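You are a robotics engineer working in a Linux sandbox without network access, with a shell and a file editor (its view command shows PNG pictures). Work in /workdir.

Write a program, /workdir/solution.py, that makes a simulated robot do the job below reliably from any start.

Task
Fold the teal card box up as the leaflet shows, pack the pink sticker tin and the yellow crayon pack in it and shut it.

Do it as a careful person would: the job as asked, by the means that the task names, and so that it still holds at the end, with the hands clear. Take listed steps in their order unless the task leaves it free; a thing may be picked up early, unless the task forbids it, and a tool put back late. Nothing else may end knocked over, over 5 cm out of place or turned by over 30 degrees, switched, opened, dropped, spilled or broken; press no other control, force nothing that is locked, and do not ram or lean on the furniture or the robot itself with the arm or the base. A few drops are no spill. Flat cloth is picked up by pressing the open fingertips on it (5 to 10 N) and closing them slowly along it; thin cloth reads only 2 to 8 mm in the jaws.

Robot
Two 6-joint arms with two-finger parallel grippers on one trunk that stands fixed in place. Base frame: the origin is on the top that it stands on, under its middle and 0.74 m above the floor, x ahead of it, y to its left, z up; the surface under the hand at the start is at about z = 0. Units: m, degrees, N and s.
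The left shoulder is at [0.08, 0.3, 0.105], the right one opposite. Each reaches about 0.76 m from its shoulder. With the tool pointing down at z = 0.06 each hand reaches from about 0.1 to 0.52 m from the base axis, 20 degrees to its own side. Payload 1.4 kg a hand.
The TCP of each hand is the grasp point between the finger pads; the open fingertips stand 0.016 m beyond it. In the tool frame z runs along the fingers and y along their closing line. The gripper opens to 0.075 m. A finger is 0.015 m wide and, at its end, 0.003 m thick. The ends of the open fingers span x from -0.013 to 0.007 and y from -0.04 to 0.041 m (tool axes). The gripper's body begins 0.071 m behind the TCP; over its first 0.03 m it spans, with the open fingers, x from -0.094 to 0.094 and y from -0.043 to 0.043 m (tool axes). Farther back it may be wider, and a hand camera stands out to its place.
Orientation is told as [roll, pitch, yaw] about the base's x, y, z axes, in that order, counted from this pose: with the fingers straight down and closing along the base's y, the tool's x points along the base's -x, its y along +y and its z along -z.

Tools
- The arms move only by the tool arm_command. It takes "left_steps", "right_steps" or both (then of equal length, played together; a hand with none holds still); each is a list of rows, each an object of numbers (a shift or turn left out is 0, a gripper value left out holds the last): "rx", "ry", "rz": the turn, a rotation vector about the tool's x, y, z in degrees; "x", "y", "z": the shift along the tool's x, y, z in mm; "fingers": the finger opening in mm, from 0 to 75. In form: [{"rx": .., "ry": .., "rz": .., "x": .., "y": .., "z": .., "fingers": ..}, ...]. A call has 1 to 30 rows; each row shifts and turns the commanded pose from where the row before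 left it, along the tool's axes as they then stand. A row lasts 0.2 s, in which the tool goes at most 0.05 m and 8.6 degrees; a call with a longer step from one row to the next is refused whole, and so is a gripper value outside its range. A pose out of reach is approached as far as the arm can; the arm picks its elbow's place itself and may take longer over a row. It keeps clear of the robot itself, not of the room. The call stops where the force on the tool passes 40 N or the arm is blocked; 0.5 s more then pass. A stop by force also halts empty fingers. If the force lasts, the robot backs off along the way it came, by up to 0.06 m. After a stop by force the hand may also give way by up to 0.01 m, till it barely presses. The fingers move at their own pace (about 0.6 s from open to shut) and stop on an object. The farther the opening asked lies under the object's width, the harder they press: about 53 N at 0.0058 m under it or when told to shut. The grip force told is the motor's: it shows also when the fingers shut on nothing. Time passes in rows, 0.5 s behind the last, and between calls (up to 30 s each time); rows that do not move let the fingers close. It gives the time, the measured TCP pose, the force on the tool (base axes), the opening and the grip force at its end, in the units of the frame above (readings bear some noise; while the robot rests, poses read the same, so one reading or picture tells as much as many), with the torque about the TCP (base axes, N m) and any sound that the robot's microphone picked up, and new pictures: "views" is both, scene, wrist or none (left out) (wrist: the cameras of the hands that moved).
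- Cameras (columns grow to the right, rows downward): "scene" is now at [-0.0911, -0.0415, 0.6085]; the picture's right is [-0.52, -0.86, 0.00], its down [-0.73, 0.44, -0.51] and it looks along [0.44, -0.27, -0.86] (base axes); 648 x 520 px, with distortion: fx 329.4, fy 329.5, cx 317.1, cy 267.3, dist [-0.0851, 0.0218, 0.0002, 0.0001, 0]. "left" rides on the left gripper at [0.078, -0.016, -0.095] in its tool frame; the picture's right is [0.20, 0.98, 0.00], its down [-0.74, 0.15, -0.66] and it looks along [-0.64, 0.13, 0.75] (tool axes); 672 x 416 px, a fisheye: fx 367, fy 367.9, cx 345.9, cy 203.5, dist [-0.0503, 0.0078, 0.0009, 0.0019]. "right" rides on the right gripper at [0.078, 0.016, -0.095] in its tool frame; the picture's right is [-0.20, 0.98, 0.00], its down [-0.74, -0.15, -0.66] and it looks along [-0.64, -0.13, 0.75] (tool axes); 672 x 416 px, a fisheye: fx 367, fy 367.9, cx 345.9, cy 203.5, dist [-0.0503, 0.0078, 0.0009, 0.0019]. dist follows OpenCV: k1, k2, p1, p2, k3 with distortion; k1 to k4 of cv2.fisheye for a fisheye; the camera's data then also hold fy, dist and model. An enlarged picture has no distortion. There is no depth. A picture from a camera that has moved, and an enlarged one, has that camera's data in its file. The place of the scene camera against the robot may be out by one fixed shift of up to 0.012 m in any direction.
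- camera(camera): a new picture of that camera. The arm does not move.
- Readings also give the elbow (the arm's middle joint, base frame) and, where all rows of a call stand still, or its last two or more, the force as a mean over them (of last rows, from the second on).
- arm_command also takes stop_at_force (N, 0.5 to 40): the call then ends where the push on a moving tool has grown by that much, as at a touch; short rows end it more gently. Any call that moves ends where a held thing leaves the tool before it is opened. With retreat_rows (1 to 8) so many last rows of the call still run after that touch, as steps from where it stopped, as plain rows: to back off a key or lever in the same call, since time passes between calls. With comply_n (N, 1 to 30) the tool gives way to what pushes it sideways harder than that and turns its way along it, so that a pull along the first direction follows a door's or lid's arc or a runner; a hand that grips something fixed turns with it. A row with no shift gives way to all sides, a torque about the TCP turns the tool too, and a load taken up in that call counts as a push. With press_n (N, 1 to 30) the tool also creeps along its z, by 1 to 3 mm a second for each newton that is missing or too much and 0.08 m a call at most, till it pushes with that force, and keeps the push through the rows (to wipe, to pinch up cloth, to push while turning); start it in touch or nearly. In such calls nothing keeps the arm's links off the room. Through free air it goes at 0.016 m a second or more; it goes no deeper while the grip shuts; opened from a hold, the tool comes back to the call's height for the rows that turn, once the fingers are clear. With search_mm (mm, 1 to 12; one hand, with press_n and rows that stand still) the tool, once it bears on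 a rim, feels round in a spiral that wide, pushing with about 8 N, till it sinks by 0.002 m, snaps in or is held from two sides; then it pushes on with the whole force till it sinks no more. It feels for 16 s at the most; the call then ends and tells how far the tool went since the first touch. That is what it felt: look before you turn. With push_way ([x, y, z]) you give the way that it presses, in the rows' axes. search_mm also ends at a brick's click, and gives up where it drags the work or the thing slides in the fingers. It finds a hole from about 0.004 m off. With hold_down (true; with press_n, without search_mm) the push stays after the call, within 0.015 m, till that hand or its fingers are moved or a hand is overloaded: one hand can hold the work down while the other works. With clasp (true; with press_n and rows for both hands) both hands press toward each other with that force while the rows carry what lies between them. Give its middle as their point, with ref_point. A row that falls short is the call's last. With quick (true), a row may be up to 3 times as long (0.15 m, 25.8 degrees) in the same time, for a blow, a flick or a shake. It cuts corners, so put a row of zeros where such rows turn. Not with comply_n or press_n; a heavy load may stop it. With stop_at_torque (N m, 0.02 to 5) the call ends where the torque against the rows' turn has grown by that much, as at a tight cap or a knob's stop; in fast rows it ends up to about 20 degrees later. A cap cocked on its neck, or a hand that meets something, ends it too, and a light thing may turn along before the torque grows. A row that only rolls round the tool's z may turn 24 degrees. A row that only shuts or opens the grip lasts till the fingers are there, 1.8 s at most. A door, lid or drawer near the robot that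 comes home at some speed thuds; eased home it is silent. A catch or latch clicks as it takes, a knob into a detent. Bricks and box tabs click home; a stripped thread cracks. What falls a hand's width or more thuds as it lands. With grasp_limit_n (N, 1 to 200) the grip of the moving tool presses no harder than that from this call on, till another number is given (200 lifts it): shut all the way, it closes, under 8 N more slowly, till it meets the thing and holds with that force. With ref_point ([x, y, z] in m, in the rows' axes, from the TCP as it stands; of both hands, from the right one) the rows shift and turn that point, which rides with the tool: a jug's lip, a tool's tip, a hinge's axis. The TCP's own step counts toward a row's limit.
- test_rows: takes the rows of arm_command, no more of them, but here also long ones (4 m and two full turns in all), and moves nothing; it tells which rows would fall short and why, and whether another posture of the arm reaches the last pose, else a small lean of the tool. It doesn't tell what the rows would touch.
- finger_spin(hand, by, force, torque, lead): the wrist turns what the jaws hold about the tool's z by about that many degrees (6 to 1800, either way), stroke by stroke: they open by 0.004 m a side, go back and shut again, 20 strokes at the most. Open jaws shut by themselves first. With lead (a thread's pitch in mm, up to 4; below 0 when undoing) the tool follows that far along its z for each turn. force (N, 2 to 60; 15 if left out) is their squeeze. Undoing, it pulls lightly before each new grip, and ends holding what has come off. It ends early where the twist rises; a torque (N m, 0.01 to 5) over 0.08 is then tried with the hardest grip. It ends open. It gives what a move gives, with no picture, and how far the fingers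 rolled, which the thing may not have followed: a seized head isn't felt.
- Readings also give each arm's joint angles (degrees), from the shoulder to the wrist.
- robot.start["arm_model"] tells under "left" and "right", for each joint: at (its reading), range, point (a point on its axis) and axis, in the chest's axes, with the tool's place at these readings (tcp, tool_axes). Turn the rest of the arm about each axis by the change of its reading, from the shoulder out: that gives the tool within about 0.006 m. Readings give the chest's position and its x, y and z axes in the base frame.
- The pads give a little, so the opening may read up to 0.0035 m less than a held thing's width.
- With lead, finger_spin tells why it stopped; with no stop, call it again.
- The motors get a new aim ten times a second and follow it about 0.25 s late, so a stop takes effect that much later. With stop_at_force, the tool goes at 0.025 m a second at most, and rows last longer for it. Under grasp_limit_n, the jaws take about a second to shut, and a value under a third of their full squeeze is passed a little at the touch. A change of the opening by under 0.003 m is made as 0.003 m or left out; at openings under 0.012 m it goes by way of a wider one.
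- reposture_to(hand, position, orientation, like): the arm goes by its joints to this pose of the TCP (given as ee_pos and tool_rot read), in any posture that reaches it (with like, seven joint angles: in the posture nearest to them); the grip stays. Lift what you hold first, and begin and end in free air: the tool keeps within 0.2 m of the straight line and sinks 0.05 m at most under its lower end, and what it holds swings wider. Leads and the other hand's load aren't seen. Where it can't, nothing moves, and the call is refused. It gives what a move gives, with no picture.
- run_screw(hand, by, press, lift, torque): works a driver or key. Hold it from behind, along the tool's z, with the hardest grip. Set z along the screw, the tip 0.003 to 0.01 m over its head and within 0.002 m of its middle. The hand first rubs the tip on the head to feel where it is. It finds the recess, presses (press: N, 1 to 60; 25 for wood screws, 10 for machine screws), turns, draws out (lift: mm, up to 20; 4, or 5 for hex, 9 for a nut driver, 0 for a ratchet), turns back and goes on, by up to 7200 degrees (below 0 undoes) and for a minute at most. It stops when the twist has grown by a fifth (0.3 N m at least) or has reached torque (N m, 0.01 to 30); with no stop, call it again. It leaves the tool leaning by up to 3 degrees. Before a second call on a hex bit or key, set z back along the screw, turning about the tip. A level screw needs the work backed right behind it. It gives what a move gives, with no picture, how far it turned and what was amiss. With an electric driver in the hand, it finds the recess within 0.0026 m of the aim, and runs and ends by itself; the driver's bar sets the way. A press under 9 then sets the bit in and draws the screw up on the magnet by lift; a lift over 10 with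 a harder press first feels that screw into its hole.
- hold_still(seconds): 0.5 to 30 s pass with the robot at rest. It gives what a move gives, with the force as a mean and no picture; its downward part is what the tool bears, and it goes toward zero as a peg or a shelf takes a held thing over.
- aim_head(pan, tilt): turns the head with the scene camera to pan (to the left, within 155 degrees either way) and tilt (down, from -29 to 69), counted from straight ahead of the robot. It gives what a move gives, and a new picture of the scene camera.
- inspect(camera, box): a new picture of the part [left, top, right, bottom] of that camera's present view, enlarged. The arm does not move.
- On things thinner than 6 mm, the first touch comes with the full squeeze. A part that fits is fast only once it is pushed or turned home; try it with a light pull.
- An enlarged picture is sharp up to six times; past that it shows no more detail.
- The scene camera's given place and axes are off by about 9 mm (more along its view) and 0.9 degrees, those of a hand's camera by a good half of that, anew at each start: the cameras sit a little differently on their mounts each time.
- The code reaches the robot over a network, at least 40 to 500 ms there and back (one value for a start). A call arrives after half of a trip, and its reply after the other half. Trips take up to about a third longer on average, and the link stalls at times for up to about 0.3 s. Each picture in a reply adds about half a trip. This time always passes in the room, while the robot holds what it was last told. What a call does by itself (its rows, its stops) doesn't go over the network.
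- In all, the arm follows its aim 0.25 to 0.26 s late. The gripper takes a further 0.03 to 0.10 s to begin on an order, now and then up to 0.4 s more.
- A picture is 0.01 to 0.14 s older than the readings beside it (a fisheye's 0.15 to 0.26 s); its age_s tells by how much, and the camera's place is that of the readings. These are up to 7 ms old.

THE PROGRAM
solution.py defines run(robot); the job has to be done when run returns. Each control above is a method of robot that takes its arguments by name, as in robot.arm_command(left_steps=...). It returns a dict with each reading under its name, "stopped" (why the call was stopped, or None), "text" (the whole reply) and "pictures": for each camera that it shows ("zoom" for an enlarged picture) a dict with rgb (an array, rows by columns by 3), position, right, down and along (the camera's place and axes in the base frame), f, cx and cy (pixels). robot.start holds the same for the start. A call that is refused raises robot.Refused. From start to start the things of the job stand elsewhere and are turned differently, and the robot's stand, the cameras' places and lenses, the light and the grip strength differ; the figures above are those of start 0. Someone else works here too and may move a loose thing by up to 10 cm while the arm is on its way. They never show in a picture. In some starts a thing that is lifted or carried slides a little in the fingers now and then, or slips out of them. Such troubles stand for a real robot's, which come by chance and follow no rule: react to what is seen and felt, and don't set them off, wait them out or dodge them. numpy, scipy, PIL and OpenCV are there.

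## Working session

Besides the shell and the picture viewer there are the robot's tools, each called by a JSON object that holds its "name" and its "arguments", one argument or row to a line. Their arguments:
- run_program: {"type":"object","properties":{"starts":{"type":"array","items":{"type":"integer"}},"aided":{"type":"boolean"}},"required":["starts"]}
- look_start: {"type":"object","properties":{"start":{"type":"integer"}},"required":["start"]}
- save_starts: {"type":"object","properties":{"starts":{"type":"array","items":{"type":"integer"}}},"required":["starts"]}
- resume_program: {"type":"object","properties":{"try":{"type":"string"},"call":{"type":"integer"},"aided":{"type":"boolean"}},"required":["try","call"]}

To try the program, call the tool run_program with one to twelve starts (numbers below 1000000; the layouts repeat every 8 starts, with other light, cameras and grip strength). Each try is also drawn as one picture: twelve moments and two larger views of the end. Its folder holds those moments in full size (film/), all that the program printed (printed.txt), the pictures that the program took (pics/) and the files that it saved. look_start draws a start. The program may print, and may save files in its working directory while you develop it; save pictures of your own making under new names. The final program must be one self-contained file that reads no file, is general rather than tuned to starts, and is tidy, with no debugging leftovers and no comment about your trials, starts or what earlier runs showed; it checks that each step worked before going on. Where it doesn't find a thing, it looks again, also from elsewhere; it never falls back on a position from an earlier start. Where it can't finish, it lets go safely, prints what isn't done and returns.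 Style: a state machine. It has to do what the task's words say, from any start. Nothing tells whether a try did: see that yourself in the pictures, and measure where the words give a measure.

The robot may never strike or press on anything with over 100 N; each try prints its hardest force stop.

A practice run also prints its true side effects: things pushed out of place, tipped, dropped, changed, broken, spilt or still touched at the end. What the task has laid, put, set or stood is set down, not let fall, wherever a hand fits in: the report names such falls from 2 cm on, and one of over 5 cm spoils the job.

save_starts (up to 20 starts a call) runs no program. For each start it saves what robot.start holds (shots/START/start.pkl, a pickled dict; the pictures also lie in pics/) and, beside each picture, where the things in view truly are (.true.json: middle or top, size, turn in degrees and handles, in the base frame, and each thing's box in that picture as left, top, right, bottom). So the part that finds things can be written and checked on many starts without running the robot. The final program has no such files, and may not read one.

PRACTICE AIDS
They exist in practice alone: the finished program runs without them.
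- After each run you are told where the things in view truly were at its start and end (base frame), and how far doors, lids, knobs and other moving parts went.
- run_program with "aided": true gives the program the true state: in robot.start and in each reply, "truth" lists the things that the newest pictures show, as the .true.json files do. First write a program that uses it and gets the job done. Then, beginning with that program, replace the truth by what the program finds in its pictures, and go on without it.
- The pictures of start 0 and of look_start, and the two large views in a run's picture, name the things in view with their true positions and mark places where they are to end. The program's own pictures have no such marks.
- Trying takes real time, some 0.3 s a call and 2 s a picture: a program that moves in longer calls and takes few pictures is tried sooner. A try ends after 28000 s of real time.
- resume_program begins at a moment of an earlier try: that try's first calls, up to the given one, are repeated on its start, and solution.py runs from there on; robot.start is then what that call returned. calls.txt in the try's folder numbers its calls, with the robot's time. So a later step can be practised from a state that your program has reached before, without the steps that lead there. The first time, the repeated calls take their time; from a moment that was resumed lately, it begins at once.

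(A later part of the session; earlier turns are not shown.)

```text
truly, at the end (base frame, m): teal card box middle [0.205, 0.209, 0.002], turned 15.0 degrees; pink sticker tin middle [0.419, -0.368, 0.009], turned 15.0 degrees; teal card box inside top [0.204, 0.211, 0.003], turned 15.0 degrees; yellow crayon pack middle [0.263, -0.382, 0.008], turned 5.0 degrees; teal card box right back ear middle [0.245, 0.3, 0.032], turned to 92.2 degrees (shut 90.0, open 0.0); teal card box right lid wing middle [0.252, 0.45, 0.002], turned to 0.5 degrees (shut 90.0, open 0.0); teal card box back wall middle [0.175, 0.316, 0.002], turned to -0.0 degrees (shut 90.0, open 0.0); teal card box right side middle [0.294, 0.233, 0.031], turned to 87.8 degrees (shut 90.0, open 0.0); card box leaflet middle [0.459, 0.308, 0.133], turned -76.0 degrees; teal card box lid middle [0.148, 0.418, 0.002], turned to 0.0 degrees (shut 90.0, open 0.0); teal card box left back ear middle [0.125, 0.27, 0.03], turned to 87.4 degrees (shut 90.0, open 0.0); teal card box lid flap middle [0.121, 0.515, 0.002], turned to 0.1 degrees (shut 90.0, open 0.0); teal card box right front ear middle [0.287, 0.148, 0.032], turned to 85.7 degrees (shut 90.0, open 0.0); teal card box left lid wing middle [0.041, 0.392, 0.002], turned to 0.2 degrees (shut 90.0, open 0.0); teal card box inner wall middle [0.229, 0.118, 0.067], turned to 75.8 degrees (shut 90.0, open 0.0); teal card box left side middle [0.117, 0.185, 0.031], turned to 91.9 degrees (shut 90.0, open 0.0)
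truly, parts that move: teal card box right back ear turns from 90 (shut) to 0 (open) degrees: 0 at the start, -74.4 to 172.1 on the way, 92.2 at the end; teal card box right lid wing turns from 90 (shut) to 0 (open) degrees: 0 at the start, 0 to 0.5 on the way, 0.5 at the end; teal card box right side turns from 90 (shut) to 0 (open) degrees: -0 at the start, -0 to 160.2 on the way, 87.8 at the end; teal card box back wall turns from 90 (shut) to 0 (open) degrees: -0 at the start, -4.3 to 0.9 on the way, -0 at the end; teal card box lid turns from 90 (shut) to 0 (open) degrees: 0 at the start, -1.7 to 0.3 on the way, 0 at the end; teal card box lid flap turns from 90 (shut) to 0 (open) degrees: 0 at the start, 0 to 0.3 on the way, 0.1 at the end; teal card box right front ear turns from 90 (shut) to 0 (open) degrees: -0 at the start, -74.4 to 155.2 on the way, 85.7 at the end; teal card box left lid wing turns from 90 (shut) to 0 (open) degrees: 0 at the start, 0 to 0.2 on the way, 0.2 at the end
make_room: the pink sticker tin has been moved
fold_sides: left arm: row 1 (row 1: the arm can't take that pose from this posture; short by 0.0 m and 3.0 degrees)
roll_inner_wall: the inner wall has not gone down
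roll_inner_wall: the inner wall has not gone down
roll_inner_wall: the inner wall has not gone down
roll_inner_wall: the inner wall has not gone down
roll_inner_wall: the inner wall has not gone down
roll_inner_wall: the inner wall has not gone down
roll_inner_wall: the inner wall has not gone down
roll_inner_wall: the inner wall has not gone down
roll_inner_wall: the inner wall has not gone down
roll_inner_wall: the inner wall has withstood 10 tries
Not done: roll inner wall, crease lid parts, raise back wall, pack, shut

start 27: the program ran to its end; ended at 2005 s after 807 calls; force stops 0; side effects: none; picture: runs/079_start27/film.png
truly, at the start (base frame, m): teal card box middle [0.19, 0.111, 0.002], turned -8.0 degrees; pink sticker tin middle [0.059, -0.168, 0.009], turned 31.0 degrees; teal card box inside top [0.19, 0.113, 0.003], turned -8.0 degrees; yellow crayon pack middle [0.21, -0.225, 0.008], turned 27.0 degrees; card box leaflet middle [0.52, 0.224, 0.133], turned -87.0 degrees; teal card box right lid wing middle [0.329, 0.313, 0.002], turned to 0.0 degrees (shut 90.0, open 0.0); teal card box right back ear middle [0.324, 0.201, 0.002], turned to 0.0 degrees (shut 90.0, open 0.0); teal card box lid middle [0.221, 0.325, 0.002], turned to 0.0 degrees (shut 90.0, open 0.0); teal card box back wall middle [0.206, 0.221, 0.002], turned to -0.0 degrees (shut 90.0, open 0.0); teal card box lid flap middle [0.235, 0.425, 0.002], turned to 0.0 degrees (shut 90.0, open 0.0); teal card box right side middle [0.309, 0.094, 0.002], turned to -0.0 degrees (shut 90.0, open 0.0); teal card box left lid wing middle [0.113, 0.344, 0.002], turned to 0.0 degrees (shut 90.0, open 0.0); teal card box right front ear middle [0.294, -0.012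, 0.002], turned to -0.0 degrees (shut 90.0, open 0.0); teal card box left back ear middle [0.086, 0.235, 0.002], turned to 0.0 degrees (shut 90.0, open 0.0); teal card box inner wall middle [0.165, -0.062, 0.002], turned to -0.0 degrees (shut 90.0, open 0.0); teal card box wall top middle [0.17, -0.03, 0.002], turned to -0.0 degrees (shut 90.0, open 0.0)
truly, at the end (base frame, m): teal card box middle [0.258, 0.119, 0.002], turned -1.0 degrees; pink sticker tin middle [0.437, -0.336, 0.009], turned 31.0 degrees; teal card box inside top [0.258, 0.121, 0.003], turned -1.0 degrees; yellow crayon pack middle [0.267, -0.33, 0.008], turned 28.0 degrees; teal card box lid middle [0.261, 0.335, 0.002], turned to -0.0 degrees (shut 90.0, open 0.0); teal card box lid flap middle [0.263, 0.436, 0.002], turned to 0.4 degrees (shut 90.0, open 0.0); teal card box right lid wing middle [0.371, 0.337, 0.002], turned to 0.2 degrees (shut 90.0, open 0.0); teal card box left lid wing middle [0.152, 0.34, 0.002], turned to 0.2 degrees (shut 90.0, open 0.0); teal card box right back ear middle [0.324, 0.196, 0.033], turned to 90.3 degrees (shut 90.0, open 0.0); teal card box back wall middle [0.26, 0.23, 0.002], turned to 0.0 degrees (shut 90.0, open 0.0); teal card box left back ear middle [0.197, 0.197, 0.031], turned to 92.1 degrees (shut 90.0, open 0.0); card box leaflet middle [0.52, 0.224, 0.133], turned -87.0 degrees; teal card box right side middle [0.353, 0.118, 0.031], turned to 84.6 degrees (shut 90.0, open 0.0); teal card box left side middle [0.166, 0.12, 0.031], turned to 88.6 degrees (shut 90.0, open 0.0); teal card box inner wall middle [0.257, 0.026, 0.066], turned to 71.3 degrees (shut 90.0, open 0.0); teal card box right front ear middle [0.322, 0.038, 0.033], turned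 to 87.0 degrees (shut 90.0, open 0.0)
truly, parts that move: teal card box right lid wing turns from 90 (shut) to 0 (open) degrees: 0 at the start, 0 to 0.2 on the way, 0.2 at the end; teal card box right back ear turns from 90 (shut) to 0 (open) degrees: 0 at the start, -17.8 to 172.1 on the way, 90.3 at the end; teal card box lid turns from 90 (shut) to 0 (open) degrees: 0 at the start, -3.3 to 2.5 on the way, -0 at the end; teal card box back wall turns from 90 (shut) to 0 (open) degrees: -0 at the start, -7.8 to 0.9 on the way, 0 at the end; teal card box lid flap turns from 90 (shut) to 0 (open) degrees: 0 at the start, 0 to 0.5 on the way, 0.4 at the end; teal card box right side turns from 90 (shut) to 0 (open) degrees: -0 at the start, -0 to 143.4 on the way, 84.6 at the end; teal card box left lid wing turns from 90 (shut) to 0 (open) degrees: 0 at the start, -1 to 0.2 on the way, 0.2 at the end; teal card box right front ear turns from 90 (shut) to 0 (open) degrees: -0 at the start, -20 to 161.4 on the way, 87 at the end
make_room: the yellow crayon pack has been moved
roll_inner_wall: the inner wall has not gone down
roll_inner_wall: the inner wall has not gone down
roll_inner_wall: the inner wall has not gone down
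roll_inner_wall: the inner wall has not gone down
roll_inner_wall: the inner wall has not gone down
roll_inner_wall: a panel stands otherwise than it seemed
roll_inner_wall: the inner wall has not gone down
roll_inner_wall: the box is not where it was seen
roll_inner_wall: the inner wall has not gone down
roll_inner_wall: the inner wall has not gone down
roll_inner_wall: the right side has withstood 10 tries
Not done: roll inner wall, crease lid parts, raise back wall, pack, shut

start 28: the program ran to its end; ended at 1947 s after 843 calls; force stops 0; side effects: none; picture: runs/079_start28/film.png
truly, at the start (base frame, m): teal card box middle [0.175, 0.114, 0.002], turned 18.0 degrees; pink sticker tin middle [0.141, -0.159, 0.009], turned 3.0 degrees; teal card box inside top [0.175, 0.115, 0.003], turned 18.0 degrees; yellow crayon pack middle [0.315, -0.17, 0.008], turned 39.0 degrees; teal card box right back ear middle [0.257, 0.253, 0.002], turned to 0.0 degrees (shut 90.0, open 0.0); teal card box right lid wing middle [0.212, 0.356, 0.002], turned to 0.0 degrees (shut 90.0, open 0.0); teal card box right side middle [0.29, 0.151, 0.002], turned to -0.0 degrees (shut 90.0, open 0.0); teal card box back wall middle [0.141, 0.219, 0.002], turned to -0.0 degrees (shut 90.0, open 0.0); card box leaflet middle [0.49, 0.146, 0.133], turned -71.0 degrees; teal card box lid middle [0.109, 0.32, 0.002], turned to 0.0 degrees (shut 90.0, open 0.0); teal card box right front ear middle [0.323, 0.048, 0.002], turned to -0.0 degrees (shut 90.0, open 0.0); teal card box lid flap middle [0.078, 0.416, 0.002], turned to 0.0 degrees (shut 90.0, open 0.0); teal card box inner wall middle [0.229, -0.053, 0.002], turned to -0.0 degrees (shut 90.0, open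 0.0); teal card box left lid wing middle [0.004, 0.289, 0.002], turned to 0.0 degrees (shut 90.0, open 0.0); teal card box left back ear middle [0.028, 0.179, 0.002], turned to 0.0 degrees (shut 90.0, open 0.0); teal card box front wall middle [0.209, 0.008, 0.002], turned to -0.0 degrees (shut 90.0, open 0.0)
truly, at the end (base frame, m): teal card box middle [0.295, -0.147, 0.002], turned 4.0 degrees; pink sticker tin middle [0.258, -0.145, 0.012], turned 94.0 degrees; teal card box inside top [0.295, -0.145, 0.003], turned 4.0 degrees; teal card box wall top middle [0.301, -0.225, 0.06], turned to 86.3 degrees (shut 90.0, open 0.0); teal card box front wall middle [0.301, -0.228, 0.031], turned to 89.5 degrees (shut 90.0, open 0.0); teal card box left front ear middle [0.239, -0.23, 0.031], turned to 89.6 degrees (shut 90.0, open 0.0); teal card box inner wall middle [0.301, -0.221, 0.031], turned to 93.0 degrees (shut 90.0, open 0.0); teal card box lid flap middle [0.301, -0.217, 0.033], turned to 87.1 degrees (shut 90.0, open 0.0); teal card box lid middle [0.295, -0.14, 0.059], turned to 92.7 degrees (shut 90.0, open 0.0); teal card box left lid wing middle [0.209, -0.149, 0.036], turned to 92.8 degrees (shut 90.0, open 0.0); teal card box left side middle [0.204, -0.154, 0.031], turned to 89.4 degrees (shut 90.0, open 0.0); teal card box right lid wing middle [0.381, -0.137, 0.036], turned to 93.3 degrees (shut 90.0, open 0.0); teal card box right side middle [0.387, -0.14, 0.031], turned to 89.4 degrees (shut 90.0, open 0.0); card box leaflet middle [0.491, 0.146, 0.133], turned -71.0 degrees; teal card box left back ear middle [0.227, -0.073, 0.031], turned to 89.6 degrees (shut 90.0, open 0.0); teal card box back wall middle [0.289, -0.064, 0.031], turned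 to 87.9 degrees (shut 90.0, open 0.0)
truly, parts that move: teal card box right back ear turns from 90 (shut) to 0 (open) degrees: 0 at the start, -75.6 to 172 on the way, 89.6 at the end; teal card box right lid wing turns from 90 (shut) to 0 (open) degrees: 0 at the start, 0 to 172 on the way, 93.3 at the end; teal card box right side turns from 90 (shut) to 0 (open) degrees: -0 at the start, -0 to 160.5 on the way, 89.4 at the end; teal card box back wall turns from 90 (shut) to 0 (open) degrees: -0 at the start, -1.1 to 90.4 on the way, 87.9 at the end; teal card box lid turns from 90 (shut) to 0 (open) degrees: 0 at the start, -15 to 92.7 on the way, 92.7 at the end; teal card box right front ear turns from 90 (shut) to 0 (open) degrees: -0 at the start, -75.6 to 156.4 on the way, 89.6 at the end; teal card box lid flap turns from 90 (shut) to 0 (open) degrees: 0 at the start, 0 to 100 on the way, 87.1 at the end; teal card box inner wall turns from 90 (shut) to 0 (open) degrees: -0 at the start, -0 to 121.8 on the way, 93 at the end
The box is folded, packed and shut.

start 29: the program ran to its end; ended at 2318 s after 915 calls; force stops 2, the hardest at 53 N; side effects: none; picture: runs/079_start29/film.png
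truly, at the start (base frame, m): teal card box middle [0.184, -0.14, 0.002], turned -8.0 degrees; pink sticker tin middle [0.042, -0.456, 0.009], turned -19.0 degrees; teal card box inside top [0.184, -0.138, 0.003], turned -8.0 degrees; yellow crayon pack middle [0.234, -0.498, 0.008], turned -28.0 degrees; teal card box lid flap middle [0.231, 0.174, 0.002], turned to 0.0 degrees (shut 90.0, open 0.0); teal card box inner wall middle [0.159, -0.313, 0.002], turned to -0.0 degrees (shut 90.0, open 0.0); teal card box right lid wing middle [0.325, 0.062, 0.002], turned to 0.0 degrees (shut 90.0, open 0.0); teal card box wall top middle [0.163, -0.281, 0.002], turned to -0.0 degrees (shut 90.0, open 0.0); teal card box lid middle [0.216, 0.074, 0.002], turned to 0.0 degrees (shut 90.0, open 0.0); teal card box front wall middle [0.168, -0.249, 0.002], turned to -0.0 degrees (shut 90.0, open 0.0); teal card box right front ear middle [0.288, -0.264, 0.002], turned to -0.0 degrees (shut 90.0, open 0.0); teal card box left front ear middle [0.049, -0.228, 0.002], turned to -0.0 degrees (shut 90.0, open 0.0); teal card box left lid wing middle [0.108, 0.094, 0.002], turned to 0.0 degrees (shut 90.0, open 0.0); teal card box right back ear middle [0.319, -0.051, 0.002], turned to 0.0 degrees (shut 90.0, open 0.0); card box leaflet middle [0.527, -0.08, 0.133], turned -83.0 degrees; teal card box back wall middle [0.2, -0.03, 0.002], turned to -0.0 degrees (shut 90.0, open 0.0)
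truly, at the end (base frame, m): teal card box middle [0.23, -0.001, 0.002], turned -27.0 degrees; teal card box left back ear middle [0.21, 0.098, 0.031], turned to 89.5 degrees (shut 90.0, open 0.0); teal card box back wall middle [0.267, 0.073, 0.031], turned to 87.9 degrees (shut 90.0, open 0.0); teal card box wall top middle [0.194, -0.07, 0.06], turned to 90.3 degrees (shut 90.0, open 0.0); teal card box front wall middle [0.193, -0.073, 0.031], turned to 89.5 degrees (shut 90.0, open 0.0); teal card box inner wall middle [0.196, -0.067, 0.031], turned to 89.0 degrees (shut 90.0, open 0.0); teal card box lid flap middle [0.198, -0.063, 0.032], turned to 86.5 degrees (shut 90.0, open 0.0); teal card box right back ear middle [0.32, 0.042, 0.03], turned to 89.5 degrees (shut 90.0, open 0.0); teal card box right side middle [0.311, -0.042, 0.031], turned to 91.1 degrees (shut 90.0, open 0.0); teal card box right lid wing middle [0.307, -0.035, 0.035], turned to 95.0 degrees (shut 90.0, open 0.0); teal card box left lid wing middle [0.155, 0.042, 0.035], turned to 92.8 degrees (shut 90.0, open 0.0); teal card box left side middle [0.148, 0.041, 0.031], turned to 89.5 degrees (shut 90.0, open 0.0); teal card box lid middle [0.233, 0.006, 0.058], turned to 93.4 degrees (shut 90.0, open 0.0); teal card box left front ear middle [0.139, -0.042, 0.031], turned to 89.6 degrees (shut 90.0, open 0.0); card box leaflet middle [0.535, -0.082, 0.133], turned -83.0 degrees
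truly, parts that move: teal card box lid flap turns from 90 (shut) to 0 (open) degrees: 0 at the start, 0 to 115.5 on the way, 86.5 at the end; teal card box inner wall turns from 90 (shut) to 0 (open) degrees: -0 at the start, -0 to 127.5 on the way, 89 at the end; teal card box right lid wing turns from 90 (shut) to 0 (open) degrees: 0 at the start, 0 to 172 on the way, 95 at the end; teal card box wall top turns from 90 (shut) to 0 (open) degrees: -0 at the start, -0.4 to 93.6 on the way, 90.3 at the end; teal card box lid turns from 90 (shut) to 0 (open) degrees: 0 at the start, -2.3 to 93.4 on the way, 93.4 at the end; teal card box front wall turns from 90 (shut) to 0 (open) degrees: -0 at the start, -1.6 to 90.6 on the way, 89.5 at the end; teal card box right front ear turns from 90 (shut) to 0 (open) degrees: -0 at the start, -78.5 to 157.8 on the way, 89.6 at the end; teal card box left front ear turns from 90 (shut) to 0 (open) degrees: -0 at the start, -18.4 to 160.8 on the way, 89.6 at the end
make_room: right arm: row 4 (row 4: the arm would meet the robot's body; short by 0.005 m and 0.0 degrees)
make_room: right arm: row 4 (row 4: the arm would meet the robot's body; short by 0.004 m and 0.0 degrees)
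fold_sides: left arm: row 1 (row 1: the arm can't take that pose from this posture; short by 0.0 m and 4.0 degrees)
fold_sides: left arm: row 1 (row 1: the arm can't take that pose from this posture; short by 0.0 m and 4.0 degrees)
fold_sides: right arm: stopped in row 2 (right hand): the force on the tool passed its limit at 53 N (the readings are from after the stop); the commanded pose is now the measured one
turn_ears: right arm: stopped in row 1 (right hand): the force on the tool passed its limit at 40 N (the readings are from after the stop); the commanded pose is now the measured one
The box is folded, packed and shut.

start 30: the program ran to its end; ended at 1948 s after 794 calls; force stops 1, the hardest at 48 N; side effects: none; picture: runs/079_start30/film.png
truly, at the start (base frame, m): teal card box middle [0.214, -0.122, 0.002], turned 1.0 degrees; pink sticker tin middle [0.169, -0.439, 0.009], turned 30.0 degrees; teal card box inside top [0.214, -0.12, 0.003], turned 1.0 degrees; yellow crayon pack middle [0.328, -0.404, 0.008], turned 32.0 degrees; teal card box right lid wing middle [0.321, 0.099, 0.002], turned to 0.0 degrees (shut 90.0, open 0.0); teal card box lid flap middle [0.211, 0.196, 0.002], turned to 0.0 degrees (shut 90.0, open 0.0); teal card box lid middle [0.212, 0.095, 0.002], turned to 0.0 degrees (shut 90.0, open 0.0); teal card box right back ear middle [0.334, -0.013, 0.002], turned to 0.0 degrees (shut 90.0, open 0.0); card box leaflet middle [0.515, -0.027, 0.133], turned -98.0 degrees; teal card box left lid wing middle [0.102, 0.097, 0.002], turned to 0.0 degrees (shut 90.0, open 0.0); teal card box back wall middle [0.213, -0.011, 0.002], turned to -0.0 degrees (shut 90.0, open 0.0); teal card box inner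 wall middle [0.216, -0.297, 0.002], turned to -0.0 degrees (shut 90.0, open 0.0); teal card box wall top middle [0.216, -0.265, 0.002], turned to -0.0 degrees (shut 90.0, open 0.0); teal card box left front ear middle [0.095, -0.231, 0.002], turned to -0.0 degrees (shut 90.0, open 0.0); teal card box right side middle [0.335, -0.12, 0.002], turned to -0.0 degrees (shut 90.0, open 0.0); teal card box front wall middle [0.215, -0.232, 0.002], turned to -0.0 degrees (shut 90.0, open 0.0)
truly, at the end (base frame, m): teal card box middle [0.284, 0.027, 0.002], turned -18.0 degrees; teal card box left back ear middle [0.248, 0.12, 0.031], turned to 90.3 degrees (shut 90.0, open 0.0); teal card box back wall middle [0.309, 0.106, 0.031], turned to 88.0 degrees (shut 90.0, open 0.0); teal card box right back ear middle [0.366, 0.082, 0.03], turned to 90.9 degrees (shut 90.0, open 0.0); teal card box wall top middle [0.26, -0.048, 0.06], turned to 86.6 degrees (shut 90.0, open 0.0); teal card box lid middle [0.286, 0.034, 0.057], turned to 93.5 degrees (shut 90.0, open 0.0); teal card box left lid wing middle [0.203, 0.057, 0.035], turned to 93.2 degrees (shut 90.0, open 0.0); teal card box front wall middle [0.259, -0.051, 0.031], turned to 89.5 degrees (shut 90.0, open 0.0); teal card box left side middle [0.196, 0.055, 0.031], turned to 89.5 degrees (shut 90.0, open 0.0); teal card box inner wall middle [0.261, -0.044, 0.031], turned to 92.7 degrees (shut 90.0, open 0.0); teal card box lid flap middle [0.262, -0.04, 0.031], turned to 86.3 degrees (shut 90.0, open 0.0); teal card box left front ear middle [0.2, -0.029, 0.031], turned to 89.6 degrees (shut 90.0, open 0.0); teal card box right lid wing middle [0.366, 0.005, 0.035], turned to 95.1 degrees (shut 90.0, open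 0.0); teal card box right side middle [0.37, -0.001, 0.031], turned to 90.8 degrees (shut 90.0, open 0.0); card box leaflet middle [0.517, -0.033, 0.133], turned -99.0 degrees
truly, parts that move: teal card box right lid wing turns from 90 (shut) to 0 (open) degrees: 0 at the start, 0 to 172 on the way, 95.1 at the end; teal card box lid flap turns from 90 (shut) to 0 (open) degrees: 0 at the start, 0 to 114.3 on the way, 86.3 at the end; teal card box lid turns from 90 (shut) to 0 (open) degrees: 0 at the start, -9.7 to 93.5 on the way, 93.5 at the end; teal card box right back ear turns from 90 (shut) to 0 (open) degrees: 0 at the start, -77.6 to 172 on the way, 90.9 at the end; teal card box left lid wing turns from 90 (shut) to 0 (open) degrees: 0 at the start, 0 to 172 on the way, 93.2 at the end; teal card box back wall turns from 90 (shut) to 0 (open) degrees: -0 at the start, -3.2 to 90.5 on the way, 88 at the end; teal card box inner wall turns from 90 (shut) to 0 (open) degrees: -0 at the start, -0 to 135.7 on the way, 92.7 at the end; teal card box wall top turns from 90 (shut) to 0 (open) degrees: -0 at the start, -0.5 to 89.2 on the way, 86.6 at the end
fold_sides: right arm: row 1 (row 1: joint 4 at its end (1 is at the shoulder); short by 0.0 m and 3.0 degrees)
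fold_sides: right arm: row 1 (row 1: the arm can't take that pose from this posture; short by 0.0 m and 4.0 degrees)
roll_inner_wall: right arm: row 4 (row 4: the arm would meet the other arm; short by 0.013 m and 0.0 degrees)
The box is folded, packed and shut.

start 31: the program ran to its end; ended at 491 s after 164 calls; force stops 0; side effects: none; picture: runs/079_start31/film.png
truly, at the start (base frame, m): teal card box middle [0.261, -0.219, 0.002], turned 52.0 degrees; pink sticker tin middle [0.365, -0.549, 0.009], turned 10.0 degrees; teal card box inside top [0.26, -0.218, 0.003], turned 52.0 degrees; yellow crayon pack middle [0.508, -0.425, 0.008], turned 57.0 degrees; teal card box left front ear middle [0.273, -0.38, 0.002], turned to -0.0 degrees (shut 90.0, open 0.0); teal card box left side middle [0.188, -0.315, 0.002], turned to 0.0 degrees (shut 90.0, open 0.0); teal card box left back ear middle [0.103, -0.249, 0.002], turned to 0.0 degrees (shut 90.0, open 0.0); teal card box front wall middle [0.349, -0.287, 0.002], turned to -0.0 degrees (shut 90.0, open 0.0); card box leaflet middle [0.46, -0.025, 0.133], turned -54.0 degrees; teal card box wall top middle [0.375, -0.307, 0.002], turned to -0.0 degrees (shut 90.0, open 0.0); teal card box right lid wing middle [0.154, 0.002, 0.002], turned to 0.0 degrees (shut 90.0, open 0.0); teal card box inner wall middle [0.4, -0.326, 0.002], turned to -0.0 degrees (shut 90.0, open 0.0); teal card box right back ear middle [0.25, -0.058, 0.002], turned to 0.0 degrees (shut 90.0, open 0.0); teal card box back wall middle [0.174, -0.151, 0.002], turned to -0.0 degrees (shut 90.0, open 0.0); teal card box left lid wing middle [0.021, -0.171, 0.002], turned to 0.0 degrees (shut 90.0, open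 0.0); teal card box right side middle [0.335, -0.124, 0.002], turned to -0.0 degrees (shut 90.0, open 0.0)
truly, at the end (base frame, m): teal card box middle [0.261, -0.219, 0.002], turned 52.0 degrees; pink sticker tin middle [0.365, -0.549, 0.009], turned 10.0 degrees; teal card box inside top [0.26, -0.218, 0.003], turned 52.0 degrees; yellow crayon pack middle [0.508, -0.425, 0.008], turned 57.0 degrees; teal card box left front ear middle [0.273, -0.38, 0.002], turned to -0.0 degrees (shut 90.0, open 0.0); teal card box left side middle [0.188, -0.315, 0.002], turned to 0.0 degrees (shut 90.0, open 0.0); teal card box left back ear middle [0.103, -0.249, 0.002], turned to 0.0 degrees (shut 90.0, open 0.0); teal card box front wall middle [0.349, -0.287, 0.002], turned to -0.0 degrees (shut 90.0, open 0.0); card box leaflet middle [0.46, -0.025, 0.133], turned -54.0 degrees; teal card box wall top middle [0.375, -0.307, 0.002], turned to -0.0 degrees (shut 90.0, open 0.0); teal card box right lid wing middle [0.154, 0.002, 0.002], turned to 0.0 degrees (shut 90.0, open 0.0); teal card box inner wall middle [0.4, -0.326, 0.002], turned to -0.0 degrees (shut 90.0, open 0.0); teal card box right back ear middle [0.25, -0.058, 0.002], turned to 0.0 degrees (shut 90.0, open 0.0); teal card box back wall middle [0.174, -0.151, 0.002], turned to -0.0 degrees (shut 90.0, open 0.0); teal card box left lid wing middle [0.021, -0.171, 0.002], turned to 0.0 degrees (shut 90.0, open 0.0); teal card box right side middle [0.335, -0.124, 0.002], turned to -0.0 degrees (shut 90.0, open 0.0)
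truly, parts that move: teal card box left front ear turns from 90 (shut) to 0 (open) degrees: -0 at the start, -0 to -0 on the way, -0 at the end; teal card box left side turns from 90 (shut) to 0 (open) degrees: 0 at the start, 0 to 0 on the way, 0 at the end; teal card box left back ear turns from 90 (shut) to 0 (open) degrees: 0 at the start, 0 to 0 on the way, 0 at the end; teal card box front wall turns from 90 (shut) to 0 (open) degrees: -0 at the start, -0 to -0 on the way, -0 at the end; teal card box wall top turns from 90 (shut) to 0 (open) degrees: -0 at the start, -0 to -0 on the way, -0 at the end; teal card box right lid wing turns from 90 (shut) to 0 (open) degrees: 0 at the start, 0 to 0 on the way, 0 at the end; teal card box inner wall turns from 90 (shut) to 0 (open) degrees: -0 at the start, -0 to -0 on the way, -0 at the end; teal card box right back ear turns from 90 (shut) to 0 (open) degrees: 0 at the start, 0 to 0 on the way, 0 at the end
get_ready: the blank is not in view
get_ready: the blank is not in view
get_ready: the blank is not in view
get_ready: the blank is not in view
get_ready: the blank is not in view
get_ready: the blank is not in view
get_ready: the blank is not in view
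get_ready: the blank is not in view
get_ready: the blank is not in view
get_ready: the blank is not in view
get_ready: the blank is not in view
get_ready: the blank is not in view
get_ready: the blank is not in view
get_ready: the blank is not in view
get_ready: the blank is not in view
get_ready: the blank is not in view
get_ready: the blank is not in view
get_ready: the blank is not in view
get_ready: the blank is not in view
get_ready: the blank is not in view
get_ready: the blank is not in view
get_ready: the blank is not in view
get_ready: the blank is not in view
get_ready: the blank is not in view
get_ready: the blank is not in view
get_ready: the blank is not in view
get_ready: the blank is not in view
get_ready: the blank is not in view
get_ready: the blank is not in view
get_ready: the blank is not in view
get_ready: the blank is not in view
get_ready: the blank is not in view
get_ready: the blank is not in view
get_ready: the blank is not in view
get_ready: the blank is not in view
get_ready: the blank is not in view
get_ready: the blank is not in view
get_ready: the blank is not in view
get_ready: the blank is not in view
get_ready: the blank is not in view
get_ready: the blank is not in view
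Not done: get ready, make room, fold sides, turn ears, raise front wall, roll inner wall, crease lid parts, raise back wall, pack, shut

start 32: the program ran to its end; ended at 2303 s after 947 calls; force stops 0; side effects: none; picture: runs/079_start32/film.png
truly, at the start (base frame, m): teal card box middle [0.156, -0.147, 0.002], turned 5.0 degrees; pink sticker tin middle [0.079, -0.51, 0.009], turned -1.0 degrees; teal card box inside top [0.156, -0.145, 0.003], turned 5.0 degrees; yellow crayon pack middle [0.233, -0.492, 0.008], turned -22.0 degrees; teal card box inner wall middle [0.172, -0.321, 0.002], turned to -0.0 degrees (shut 90.0, open 0.0); teal card box wall top middle [0.169, -0.289, 0.002], turned to -0.0 degrees (shut 90.0, open 0.0); teal card box right lid wing middle [0.244, 0.082, 0.002], turned to 0.0 degrees (shut 90.0, open 0.0); teal card box front wall middle [0.166, -0.257, 0.002], turned to -0.0 degrees (shut 90.0, open 0.0); teal card box lid flap middle [0.126, 0.169, 0.002], turned to 0.0 degrees (shut 90.0, open 0.0); teal card box left front ear middle [0.046, -0.265, 0.002], turned to -0.0 degrees (shut 90.0, open 0.0); teal card box right front ear middle [0.286, -0.243, 0.002], turned to -0.0 degrees (shut 90.0, open 0.0); teal card box lid middle [0.136, 0.069, 0.002], turned to 0.0 degrees (shut 90.0, open 0.0); teal card box right back ear middle [0.266, -0.028, 0.002], turned to 0.0 degrees (shut 90.0, open 0.0); teal card box left side middle [0.036, -0.158, 0.002], turned to 0.0 degrees (shut 90.0, open 0.0); teal card box back wall middle [0.145, -0.036, 0.002], turned to -0.0 degrees (shut 90.0, open 0.0); teal card box right side middle [0.276, -0.135, 0.002], turned to -0.0 degrees (shut 90.0, open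 0.0)
truly, at the end (base frame, m): teal card box middle [0.325, 0.107, 0.002], turned 171.0 degrees; teal card box inside top [0.325, 0.106, 0.003], turned 171.0 degrees; yellow crayon pack middle [0.361, 0.099, 0.011], turned 81.0 degrees; teal card box wall top middle [0.338, 0.185, 0.06], turned to 89.3 degrees (shut 90.0, open 0.0); teal card box right front ear middle [0.276, 0.195, 0.031], turned to 89.6 degrees (shut 90.0, open 0.0); teal card box front wall middle [0.338, 0.188, 0.031], turned to 89.5 degrees (shut 90.0, open 0.0); teal card box inner wall middle [0.337, 0.181, 0.031], turned to 90.0 degrees (shut 90.0, open 0.0); teal card box lid flap middle [0.336, 0.177, 0.036], turned to 87.8 degrees (shut 90.0, open 0.0); card box leaflet middle [0.471, -0.211, 0.133], turned -108.0 degrees; teal card box left front ear middle [0.399, 0.175, 0.031], turned to 89.6 degrees (shut 90.0, open 0.0); teal card box right lid wing middle [0.241, 0.117, 0.037], turned to 94.9 degrees (shut 90.0, open 0.0); teal card box right side middle [0.234, 0.122, 0.031], turned to 89.3 degrees (shut 90.0, open 0.0); teal card box lid middle [0.324, 0.1, 0.06], turned to 91.9 degrees (shut 90.0, open 0.0); teal card box left lid wing middle [0.408, 0.09, 0.038], turned to 96.4 degrees (shut 90.0, open 0.0); teal card box left side middle [0.416, 0.092, 0.031], turned to 89.3 degrees (shut 90.0, open 0.0); teal card box right back ear middle [0.251, 0.04, 0.031], turned to 89.5 degrees (shut 90.0, open 0.0)
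truly, parts that move: teal card box inner wall turns from 90 (shut) to 0 (open) degrees: -0 at the start, -0 to 131.1 on the way, 90 at the end; teal card box wall top turns from 90 (shut) to 0 (open) degrees: -0 at the start, -1 to 91.6 on the way, 89.3 at the end; teal card box right lid wing turns from 90 (shut) to 0 (open) degrees: 0 at the start, 0 to 172 on the way, 94.9 at the end; teal card box front wall turns from 90 (shut) to 0 (open) degrees: -0 at the start, -0.1 to 90.6 on the way, 89.5 at the end; teal card box lid flap turns from 90 (shut) to 0 (open) degrees: 0 at the start, 0 to 109.8 on the way, 87.8 at the end; teal card box left front ear turns from 90 (shut) to 0 (open) degrees: -0 at the start, -78.4 to 161.8 on the way, 89.6 at the end; teal card box right front ear turns from 90 (shut) to 0 (open) degrees: -0 at the start, -48.9 to 160.9 on the way, 89.6 at the end; teal card box lid turns from 90 (shut) to 0 (open) degrees: 0 at the start, -14.6 to 91.9 on the way, 91.9 at the end
fold_sides: right arm: row 1 (row 1: the arm can't take that pose from this posture; short by 0.0 m and 3.0 degrees)
fold_sides: right arm: row 1 (row 1: the arm can't take that pose from this posture; short by 0.0 m and 3.0 degrees)
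turn_ears: left arm: row 1 (row 1: the arm can't take that pose from this posture; short by 0.0 m and 5.0 degrees)
The box is folded, packed and shut.

start 33: the program ran to its end; ended at 1741 s after 722 calls; force stops 0; side effects: none; picture: runs/079_start33/film.png
truly, at the start (base frame, m): teal card box middle [0.189, 0.108, 0.002], turned 38.0 degrees; pink sticker tin middle [0.04, -0.155, 0.009], turned -18.0 degrees; teal card box inside top [0.188, 0.11, 0.003], turned 38.0 degrees; yellow crayon pack middle [0.303, -0.127, 0.008], turned 34.0 degrees; card box leaflet middle [0.497, 0.256, 0.133], turned -96.0 degrees; teal card box right side middle [0.284, 0.183, 0.002], turned to -0.0 degrees (shut 90.0, open 0.0); teal card box right back ear middle [0.217, 0.267, 0.002], turned to 0.0 degrees (shut 90.0, open 0.0); teal card box right front ear middle [0.35, 0.098, 0.002], turned to -0.0 degrees (shut 90.0, open 0.0); teal card box right lid wing middle [0.139, 0.349, 0.002], turned to 0.0 degrees (shut 90.0, open 0.0); teal card box inner wall middle [0.297, -0.029, 0.002], turned to -0.0 degrees (shut 90.0, open 0.0); teal card box back wall middle [0.12, 0.195, 0.002], turned to -0.0 degrees (shut 90.0, open 0.0); teal card box front wall middle [0.257, 0.021, 0.002], turned to -0.0 degrees (shut 90.0, open 0.0); teal card box wall top middle [0.277, -0.004, 0.002], turned to -0.0 degrees (shut 90.0, open 0.0); teal card box left front ear middle [0.161, -0.051, 0.002], turned to -0.0 degrees (shut 90.0, open 0.0); teal card box lid middle [0.055, 0.278, 0.002], turned to -0.0 degrees (shut 90.0, open 0.0); teal card box left side middle [0.094, 0.034, 0.002], turned to 0.0 degrees (shut 90.0, open 0.0)
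truly, at the end (base frame, m): teal card box middle [0.236, 0.173, 0.002], turned 3.0 degrees; pink sticker tin middle [0.399, -0.367, 0.009], turned -18.0 degrees; teal card box inside top [0.236, 0.175, 0.003], turned 3.0 degrees; yellow crayon pack middle [0.247, -0.37, 0.008], turned 34.0 degrees; teal card box lid middle [0.225, 0.389, 0.002], turned to -0.0 degrees (shut 90.0, open 0.0); teal card box right lid wing middle [0.334, 0.398, 0.002], turned to 0.2 degrees (shut 90.0, open 0.0); teal card box right back ear middle [0.295, 0.254, 0.031], turned to 91.1 degrees (shut 90.0, open 0.0); teal card box back wall middle [0.23, 0.284, 0.002], turned to 0.0 degrees (shut 90.0, open 0.0); teal card box lid flap middle [0.219, 0.49, 0.002], turned to 0.6 degrees (shut 90.0, open 0.0); teal card box left back ear middle [0.169, 0.247, 0.032], turned to 92.2 degrees (shut 90.0, open 0.0); teal card box left lid wing middle [0.115, 0.387, 0.002], turned to 0.2 degrees (shut 90.0, open 0.0); teal card box right side middle [0.328, 0.178, 0.031], turned to 88.8 degrees (shut 90.0, open 0.0); card box leaflet middle [0.497, 0.256, 0.133], turned -96.0 degrees; teal card box left side middle [0.144, 0.168, 0.031], turned to 87.9 degrees (shut 90.0, open 0.0); teal card box inner wall middle [0.241, 0.078, 0.069], turned to 67.9 degrees (shut 90.0, open 0.0); teal card box right front ear middle [0.303, 0.097, 0.031], turned to 86.4 degrees (shut 90.0, open 0.0)
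truly, parts that move: teal card box right side turns from 90 (shut) to 0 (open) degrees: -0 at the start, -0 to 161.1 on the way, 88.8 at the end; teal card box right back ear turns from 90 (shut) to 0 (open) degrees: 0 at the start, -77.6 to 172 on the way, 91.1 at the end; teal card box right front ear turns from 90 (shut) to 0 (open) degrees: -0 at the start, -77.6 to 155.2 on the way, 86.4 at the end; teal card box right lid wing turns from 90 (shut) to 0 (open) degrees: 0 at the start, 0 to 0.3 on the way, 0.2 at the end; teal card box inner wall turns from 90 (shut) to 0 (open) degrees: -0 at the start, -0 to 113.7 on the way, 67.9 at the end; teal card box back wall turns from 90 (shut) to 0 (open) degrees: -0 at the start, -2 to 0.5 on the way, 0 at the end; teal card box front wall turns from 90 (shut) to 0 (open) degrees: -0 at the start, -0.1 to 90.5 on the way, 51.5 at the end; teal card box wall top turns from 90 (shut) to 0 (open) degrees: -0 at the start, -1 to 72.3 on the way, 27.9 at the end
raise_front_wall: no hand can reach
raise_front_wall: no hand can reach
roll_inner_wall: the inner wall has not gone down
roll_inner_wall: the inner wall has not gone down
roll_inner_wall: the inner wall has not gone down
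roll_inner_wall: the inner wall has not gone down
roll_inner_wall: the inner wall has not gone down
roll_inner_wall: the inner wall has not gone down
roll_inner_wall: the inner wall has not gone down
roll_inner_wall: the inner wall has not gone down
roll_inner_wall: the inner wall has not gone down
roll_inner_wall: the inner wall has withstood 10 tries
Not done: roll inner wall, crease lid parts, raise back wall, pack, shut

start 34: the program ran to its end; ended at 1787 s after 748 calls; force stops 0; side effects: none; picture: runs/079_start34/film.png
truly, at the start (base frame, m): teal card box middle [0.165, 0.125, 0.002], turned 12.0 degrees; pink sticker tin middle [0.037, -0.107, 0.009], turned 11.0 degrees; teal card box inside top [0.165, 0.127, 0.003], turned 12.0 degrees; yellow crayon pack middle [0.219, -0.141, 0.008], turned 6.0 degrees; teal card box right back ear middle [0.261, 0.256, 0.002], turned to 0.0 degrees (shut 90.0, open 0.0); card box leaflet middle [0.459, 0.308, 0.133], turned -76.0 degrees; teal card box right lid wing middle [0.227, 0.363, 0.002], turned to 0.0 degrees (shut 90.0, open 0.0); teal card box right side middle [0.283, 0.15, 0.002], turned to -0.0 degrees (shut 90.0, open 0.0); teal card box back wall middle [0.142, 0.234, 0.002], turned to -0.0 degrees (shut 90.0, open 0.0); teal card box lid middle [0.12, 0.337, 0.002], turned to 0.0 degrees (shut 90.0, open 0.0); teal card box lid flap middle [0.1, 0.436, 0.002], turned to 0.0 degrees (shut 90.0, open 0.0); teal card box right front ear middle [0.305, 0.045, 0.002], turned to -0.0 degrees (shut 90.0, open 0.0); teal card box left lid wing middle [0.013, 0.318, 0.002], turned to 0.0 degrees (shut 90.0, open 0.0); teal card box left back ear middle [0.025, 0.206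, 0.002], turned to 0.0 degrees (shut 90.0, open 0.0); teal card box front wall middle [0.188, 0.017, 0.002], turned to -0.0 degrees (shut 90.0, open 0.0); teal card box inner wall middle [0.202, -0.046, 0.002], turned to -0.0 degrees (shut 90.0, open 0.0)
truly, at the end (base frame, m): teal card box middle [0.342, -0.055, 0.002], turned 9.0 degrees; teal card box inside top [0.342, -0.054, 0.003], turned 9.0 degrees; yellow crayon pack middle [0.303, -0.058, 0.011], turned 99.0 degrees; card box leaflet middle [0.461, 0.309, 0.133], turned -76.0 degrees; teal card box wall top middle [0.355, -0.133, 0.06], turned to 90.3 degrees (shut 90.0, open 0.0); teal card box left front ear middle [0.293, -0.143, 0.031], turned to 89.6 degrees (shut 90.0, open 0.0); teal card box front wall middle [0.355, -0.136, 0.031], turned to 89.5 degrees (shut 90.0, open 0.0); teal card box inner wall middle [0.354, -0.129, 0.031], turned to 89.0 degrees (shut 90.0, open 0.0); teal card box lid flap middle [0.354, -0.125, 0.034], turned to 87.2 degrees (shut 90.0, open 0.0); teal card box left side middle [0.252, -0.07, 0.031], turned to 89.7 degrees (shut 90.0, open 0.0); teal card box left lid wing middle [0.257, -0.065, 0.036], turned to 93.8 degrees (shut 90.0, open 0.0); teal card box lid middle [0.341, -0.048, 0.059], turned to 92.6 degrees (shut 90.0, open 0.0); teal card box right lid wing middle [0.426, -0.038, 0.036], turned to 94.2 degrees (shut 90.0, open 0.0); teal card box right side middle [0.433, -0.04, 0.031], turned to 89.3 degrees (shut 90.0, open 0.0); teal card box back wall middle [0.329, 0.026, 0.031], turned to 87.9 degrees (shut 90.0, open 0.0); teal card box left back ear middle [0.268, 0.012, 0.031], turned to 89.5 degrees (shut 90.0, open 0.0)
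truly, parts that move: teal card box right back ear turns from 90 (shut) to 0 (open) degrees: 0 at the start, -76 to 172 on the way, 89.5 at the end; teal card box right lid wing turns from 90 (shut) to 0 (open) degrees: 0 at the start, 0 to 172 on the way, 94.2 at the end; teal card box right side turns from 90 (shut) to 0 (open) degrees: -0 at the start, -0 to 160.6 on the way, 89.3 at the end; teal card box back wall turns from 90 (shut) to 0 (open) degrees: -0 at the start, -1.8 to 90.5 on the way, 87.9 at the end; teal card box lid turns from 90 (shut) to 0 (open) degrees: 0 at the start, -23.3 to 92.6 on the way, 92.6 at the end; teal card box lid flap turns from 90 (shut) to 0 (open) degrees: 0 at the start, 0 to 109.2 on the way, 87.2 at the end; teal card box right front ear turns from 90 (shut) to 0 (open) degrees: -0 at the start, -76 to 163.1 on the way, 89.6 at the end; teal card box left lid wing turns from 90 (shut) to 0 (open) degrees: 0 at the start, 0 to 172 on the way, 93.8 at the end
raise_back_wall: right arm: row 1 (row 1: the arm would meet the other arm; short by 0.007 m and 0.0 degrees)
The box is folded, packed and shut.

start 39: the program ran to its end; ended at 5302 s after 1794 calls; force stops 1, the hardest at 46 N; side effects: none; picture: runs/079_start39/film.png
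truly, at the start (base frame, m): teal card box middle [0.261, -0.219, 0.002], turned 52.0 degrees; pink sticker tin middle [0.365, -0.549, 0.009], turned 10.0 degrees; teal card box inside top [0.26, -0.218, 0.003], turned 52.0 degrees; yellow crayon pack middle [0.508, -0.425, 0.008], turned 57.0 degrees; teal card box left front ear middle [0.273, -0.38, 0.002], turned to -0.0 degrees (shut 90.0, open 0.0); teal card box left side middle [0.188, -0.315, 0.002], turned to 0.0 degrees (shut 90.0, open 0.0); teal card box left back ear middle [0.103, -0.249, 0.002], turned to 0.0 degrees (shut 90.0, open 0.0); teal card box front wall middle [0.349, -0.287, 0.002], turned to -0.0 degrees (shut 90.0, open 0.0); card box leaflet middle [0.46, -0.025, 0.133], turned -54.0 degrees; teal card box wall top middle [0.375, -0.307, 0.002], turned to -0.0 degrees (shut 90.0, open 0.0); teal card box right lid wing middle [0.154, 0.002, 0.002], turned to 0.0 degrees (shut 90.0, open 0.0); teal card box inner wall middle [0.4, -0.326, 0.002], turned to -0.0 degrees (shut 90.0, open 0.0); teal card box right back ear middle [0.25, -0.058, 0.002], turned to 0.0 degrees (shut 90.0, open 0.0); teal card box back wall middle [0.174, -0.151, 0.002], turned to -0.0 degrees (shut 90.0, open 0.0); teal card box left lid wing middle [0.021, -0.171, 0.002], turned to 0.0 degrees (shut 90.0, open 0.0); teal card box right side middle [0.335, -0.124, 0.002], turned to -0.0 degrees (shut 90.0, open 0.0)
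truly, at the end (base frame, m): teal card box middle [0.335, -0.231, 0.002], turned 32.0 degrees; pink sticker tin middle [0.364, -0.211, 0.012], turned -58.0 degrees; teal card box inside top [0.334, -0.229, 0.003], turned 32.0 degrees; yellow crayon pack middle [0.607, -0.544, 0.008], turned 58.0 degrees; teal card box lid flap middle [0.218, -0.041, 0.177], turned to 47.6 degrees (shut 90.0, open 0.0); teal card box right lid wing middle [0.322, -0.047, 0.111], turned to 93.8 degrees (shut 90.0, open 0.0); teal card box lid middle [0.242, -0.079, 0.094], turned to 14.8 degrees (shut 90.0, open 0.0); card box leaflet middle [0.461, -0.024, 0.133], turned -54.0 degrees; teal card box left lid wing middle [0.177, -0.137, 0.111], turned to 94.1 degrees (shut 90.0, open 0.0); teal card box right back ear middle [0.347, -0.133, 0.03], turned to 92.8 degrees (shut 90.0, open 0.0); teal card box back wall middle [0.28, -0.141, 0.018], turned to 35.5 degrees (shut 90.0, open 0.0); teal card box wall top middle [0.376, -0.297, 0.06], turned to 89.8 degrees (shut 90.0, open 0.0); teal card box left front ear middle [0.323, -0.33, 0.031], turned to 89.6 degrees (shut 90.0, open 0.0); teal card box front wall middle [0.378, -0.3, 0.031], turned to 89.5 degrees (shut 90.0, open 0.0); teal card box inner wall middle [0.374, -0.294, 0.031], turned to 89.5 degrees (shut 90.0, open 0.0); teal card box left side middle [0.257, -0.279, 0.031], turned to 89.3 degrees (shut 90.0, open 0.0)
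truly, parts that move: teal card box left front ear turns from 90 (shut) to 0 (open) degrees: -0 at the start, -25.5 to 150.9 on the way, 89.6 at the end; teal card box left side turns from 90 (shut) to 0 (open) degrees: 0 at the start, 0 to 147.8 on the way, 89.3 at the end; teal card box left back ear turns from 90 (shut) to 0 (open) degrees: 0 at the start, -31 to 172 on the way, 94.1 at the end; teal card box front wall turns from 90 (shut) to 0 (open) degrees: -0 at the start, -2.1 to 90.5 on the way, 89.5 at the end; teal card box wall top turns from 90 (shut) to 0 (open) degrees: -0 at the start, -4.1 to 90.7 on the way, 89.8 at the end; teal card box right lid wing turns from 90 (shut) to 0 (open) degrees: 0 at the start, -0.9 to 172 on the way, 93.8 at the end; teal card box inner wall turns from 90 (shut) to 0 (open) degrees: -0 at the start, -0 to 110.6 on the way, 89.5 at the end; teal card box right back ear turns from 90 (shut) to 0 (open) degrees: 0 at the start, -64.7 to 172 on the way, 92.8 at the end
fold_sides: right arm: stopped in row 2 (right hand): the force on the tool passed its limit at 46 N (the readings are from after the stop); the commanded pose is now the measured one
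crease_lid_parts: right arm: row 1 (row 1: the arm can't take that pose from this posture; short by 0.0 m and 3.0 degrees)
pack: the yellow crayon pack is not in view
pack: the yellow crayon pack is not in view
pack: the yellow crayon pack is not in view
pack: the yellow crayon pack is not in view
pack: the yellow crayon pack is not in view
pack: the yellow crayon pack is not in view
pack: the yellow crayon pack is not in view
pack: right arm: row 14 (row 14: the arm can't take that pose from this posture; short by 0.006 m and 1.0 degrees)
pack: the yellow crayon pack is not in view
pack: the yellow crayon pack is not in view
pack: the yellow crayon pack is not in view
pack: the yellow crayon pack is not in view
pack: the yellow crayon pack is not in view
pack: the yellow crayon pack is not in view
pack: the yellow crayon pack is not in view
pack: the yellow crayon pack is not in view
pack: the yellow crayon pack is not in view
pack: the yellow crayon pack is not in view
pack: the yellow crayon pack is not in view
pack: the yellow crayon pack is not in view
pack: the yellow crayon pack is not in view
pack: the yellow crayon pack is not in view
pack: the yellow crayon pack is not in view
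pack: the yellow crayon pack is not in view
pack: the yellow crayon pack is not in view
pack: the yellow crayon pack is not in view
pack: the yellow crayon pack is not in view
pack: the yellow crayon pack is not in view
pack: the yellow crayon pack is not in view
pack: the yellow crayon pack is not in view
pack: the yellow crayon pack is not in view
pack: the yellow crayon pack is not in view
pack: the yellow crayon pack is not in view
pack: the yellow crayon pack is not in view
pack: the yellow crayon pack is not in view
pack: the yellow crayon pack is not in view
pack: dev time limit
Not done: pack, shut
```

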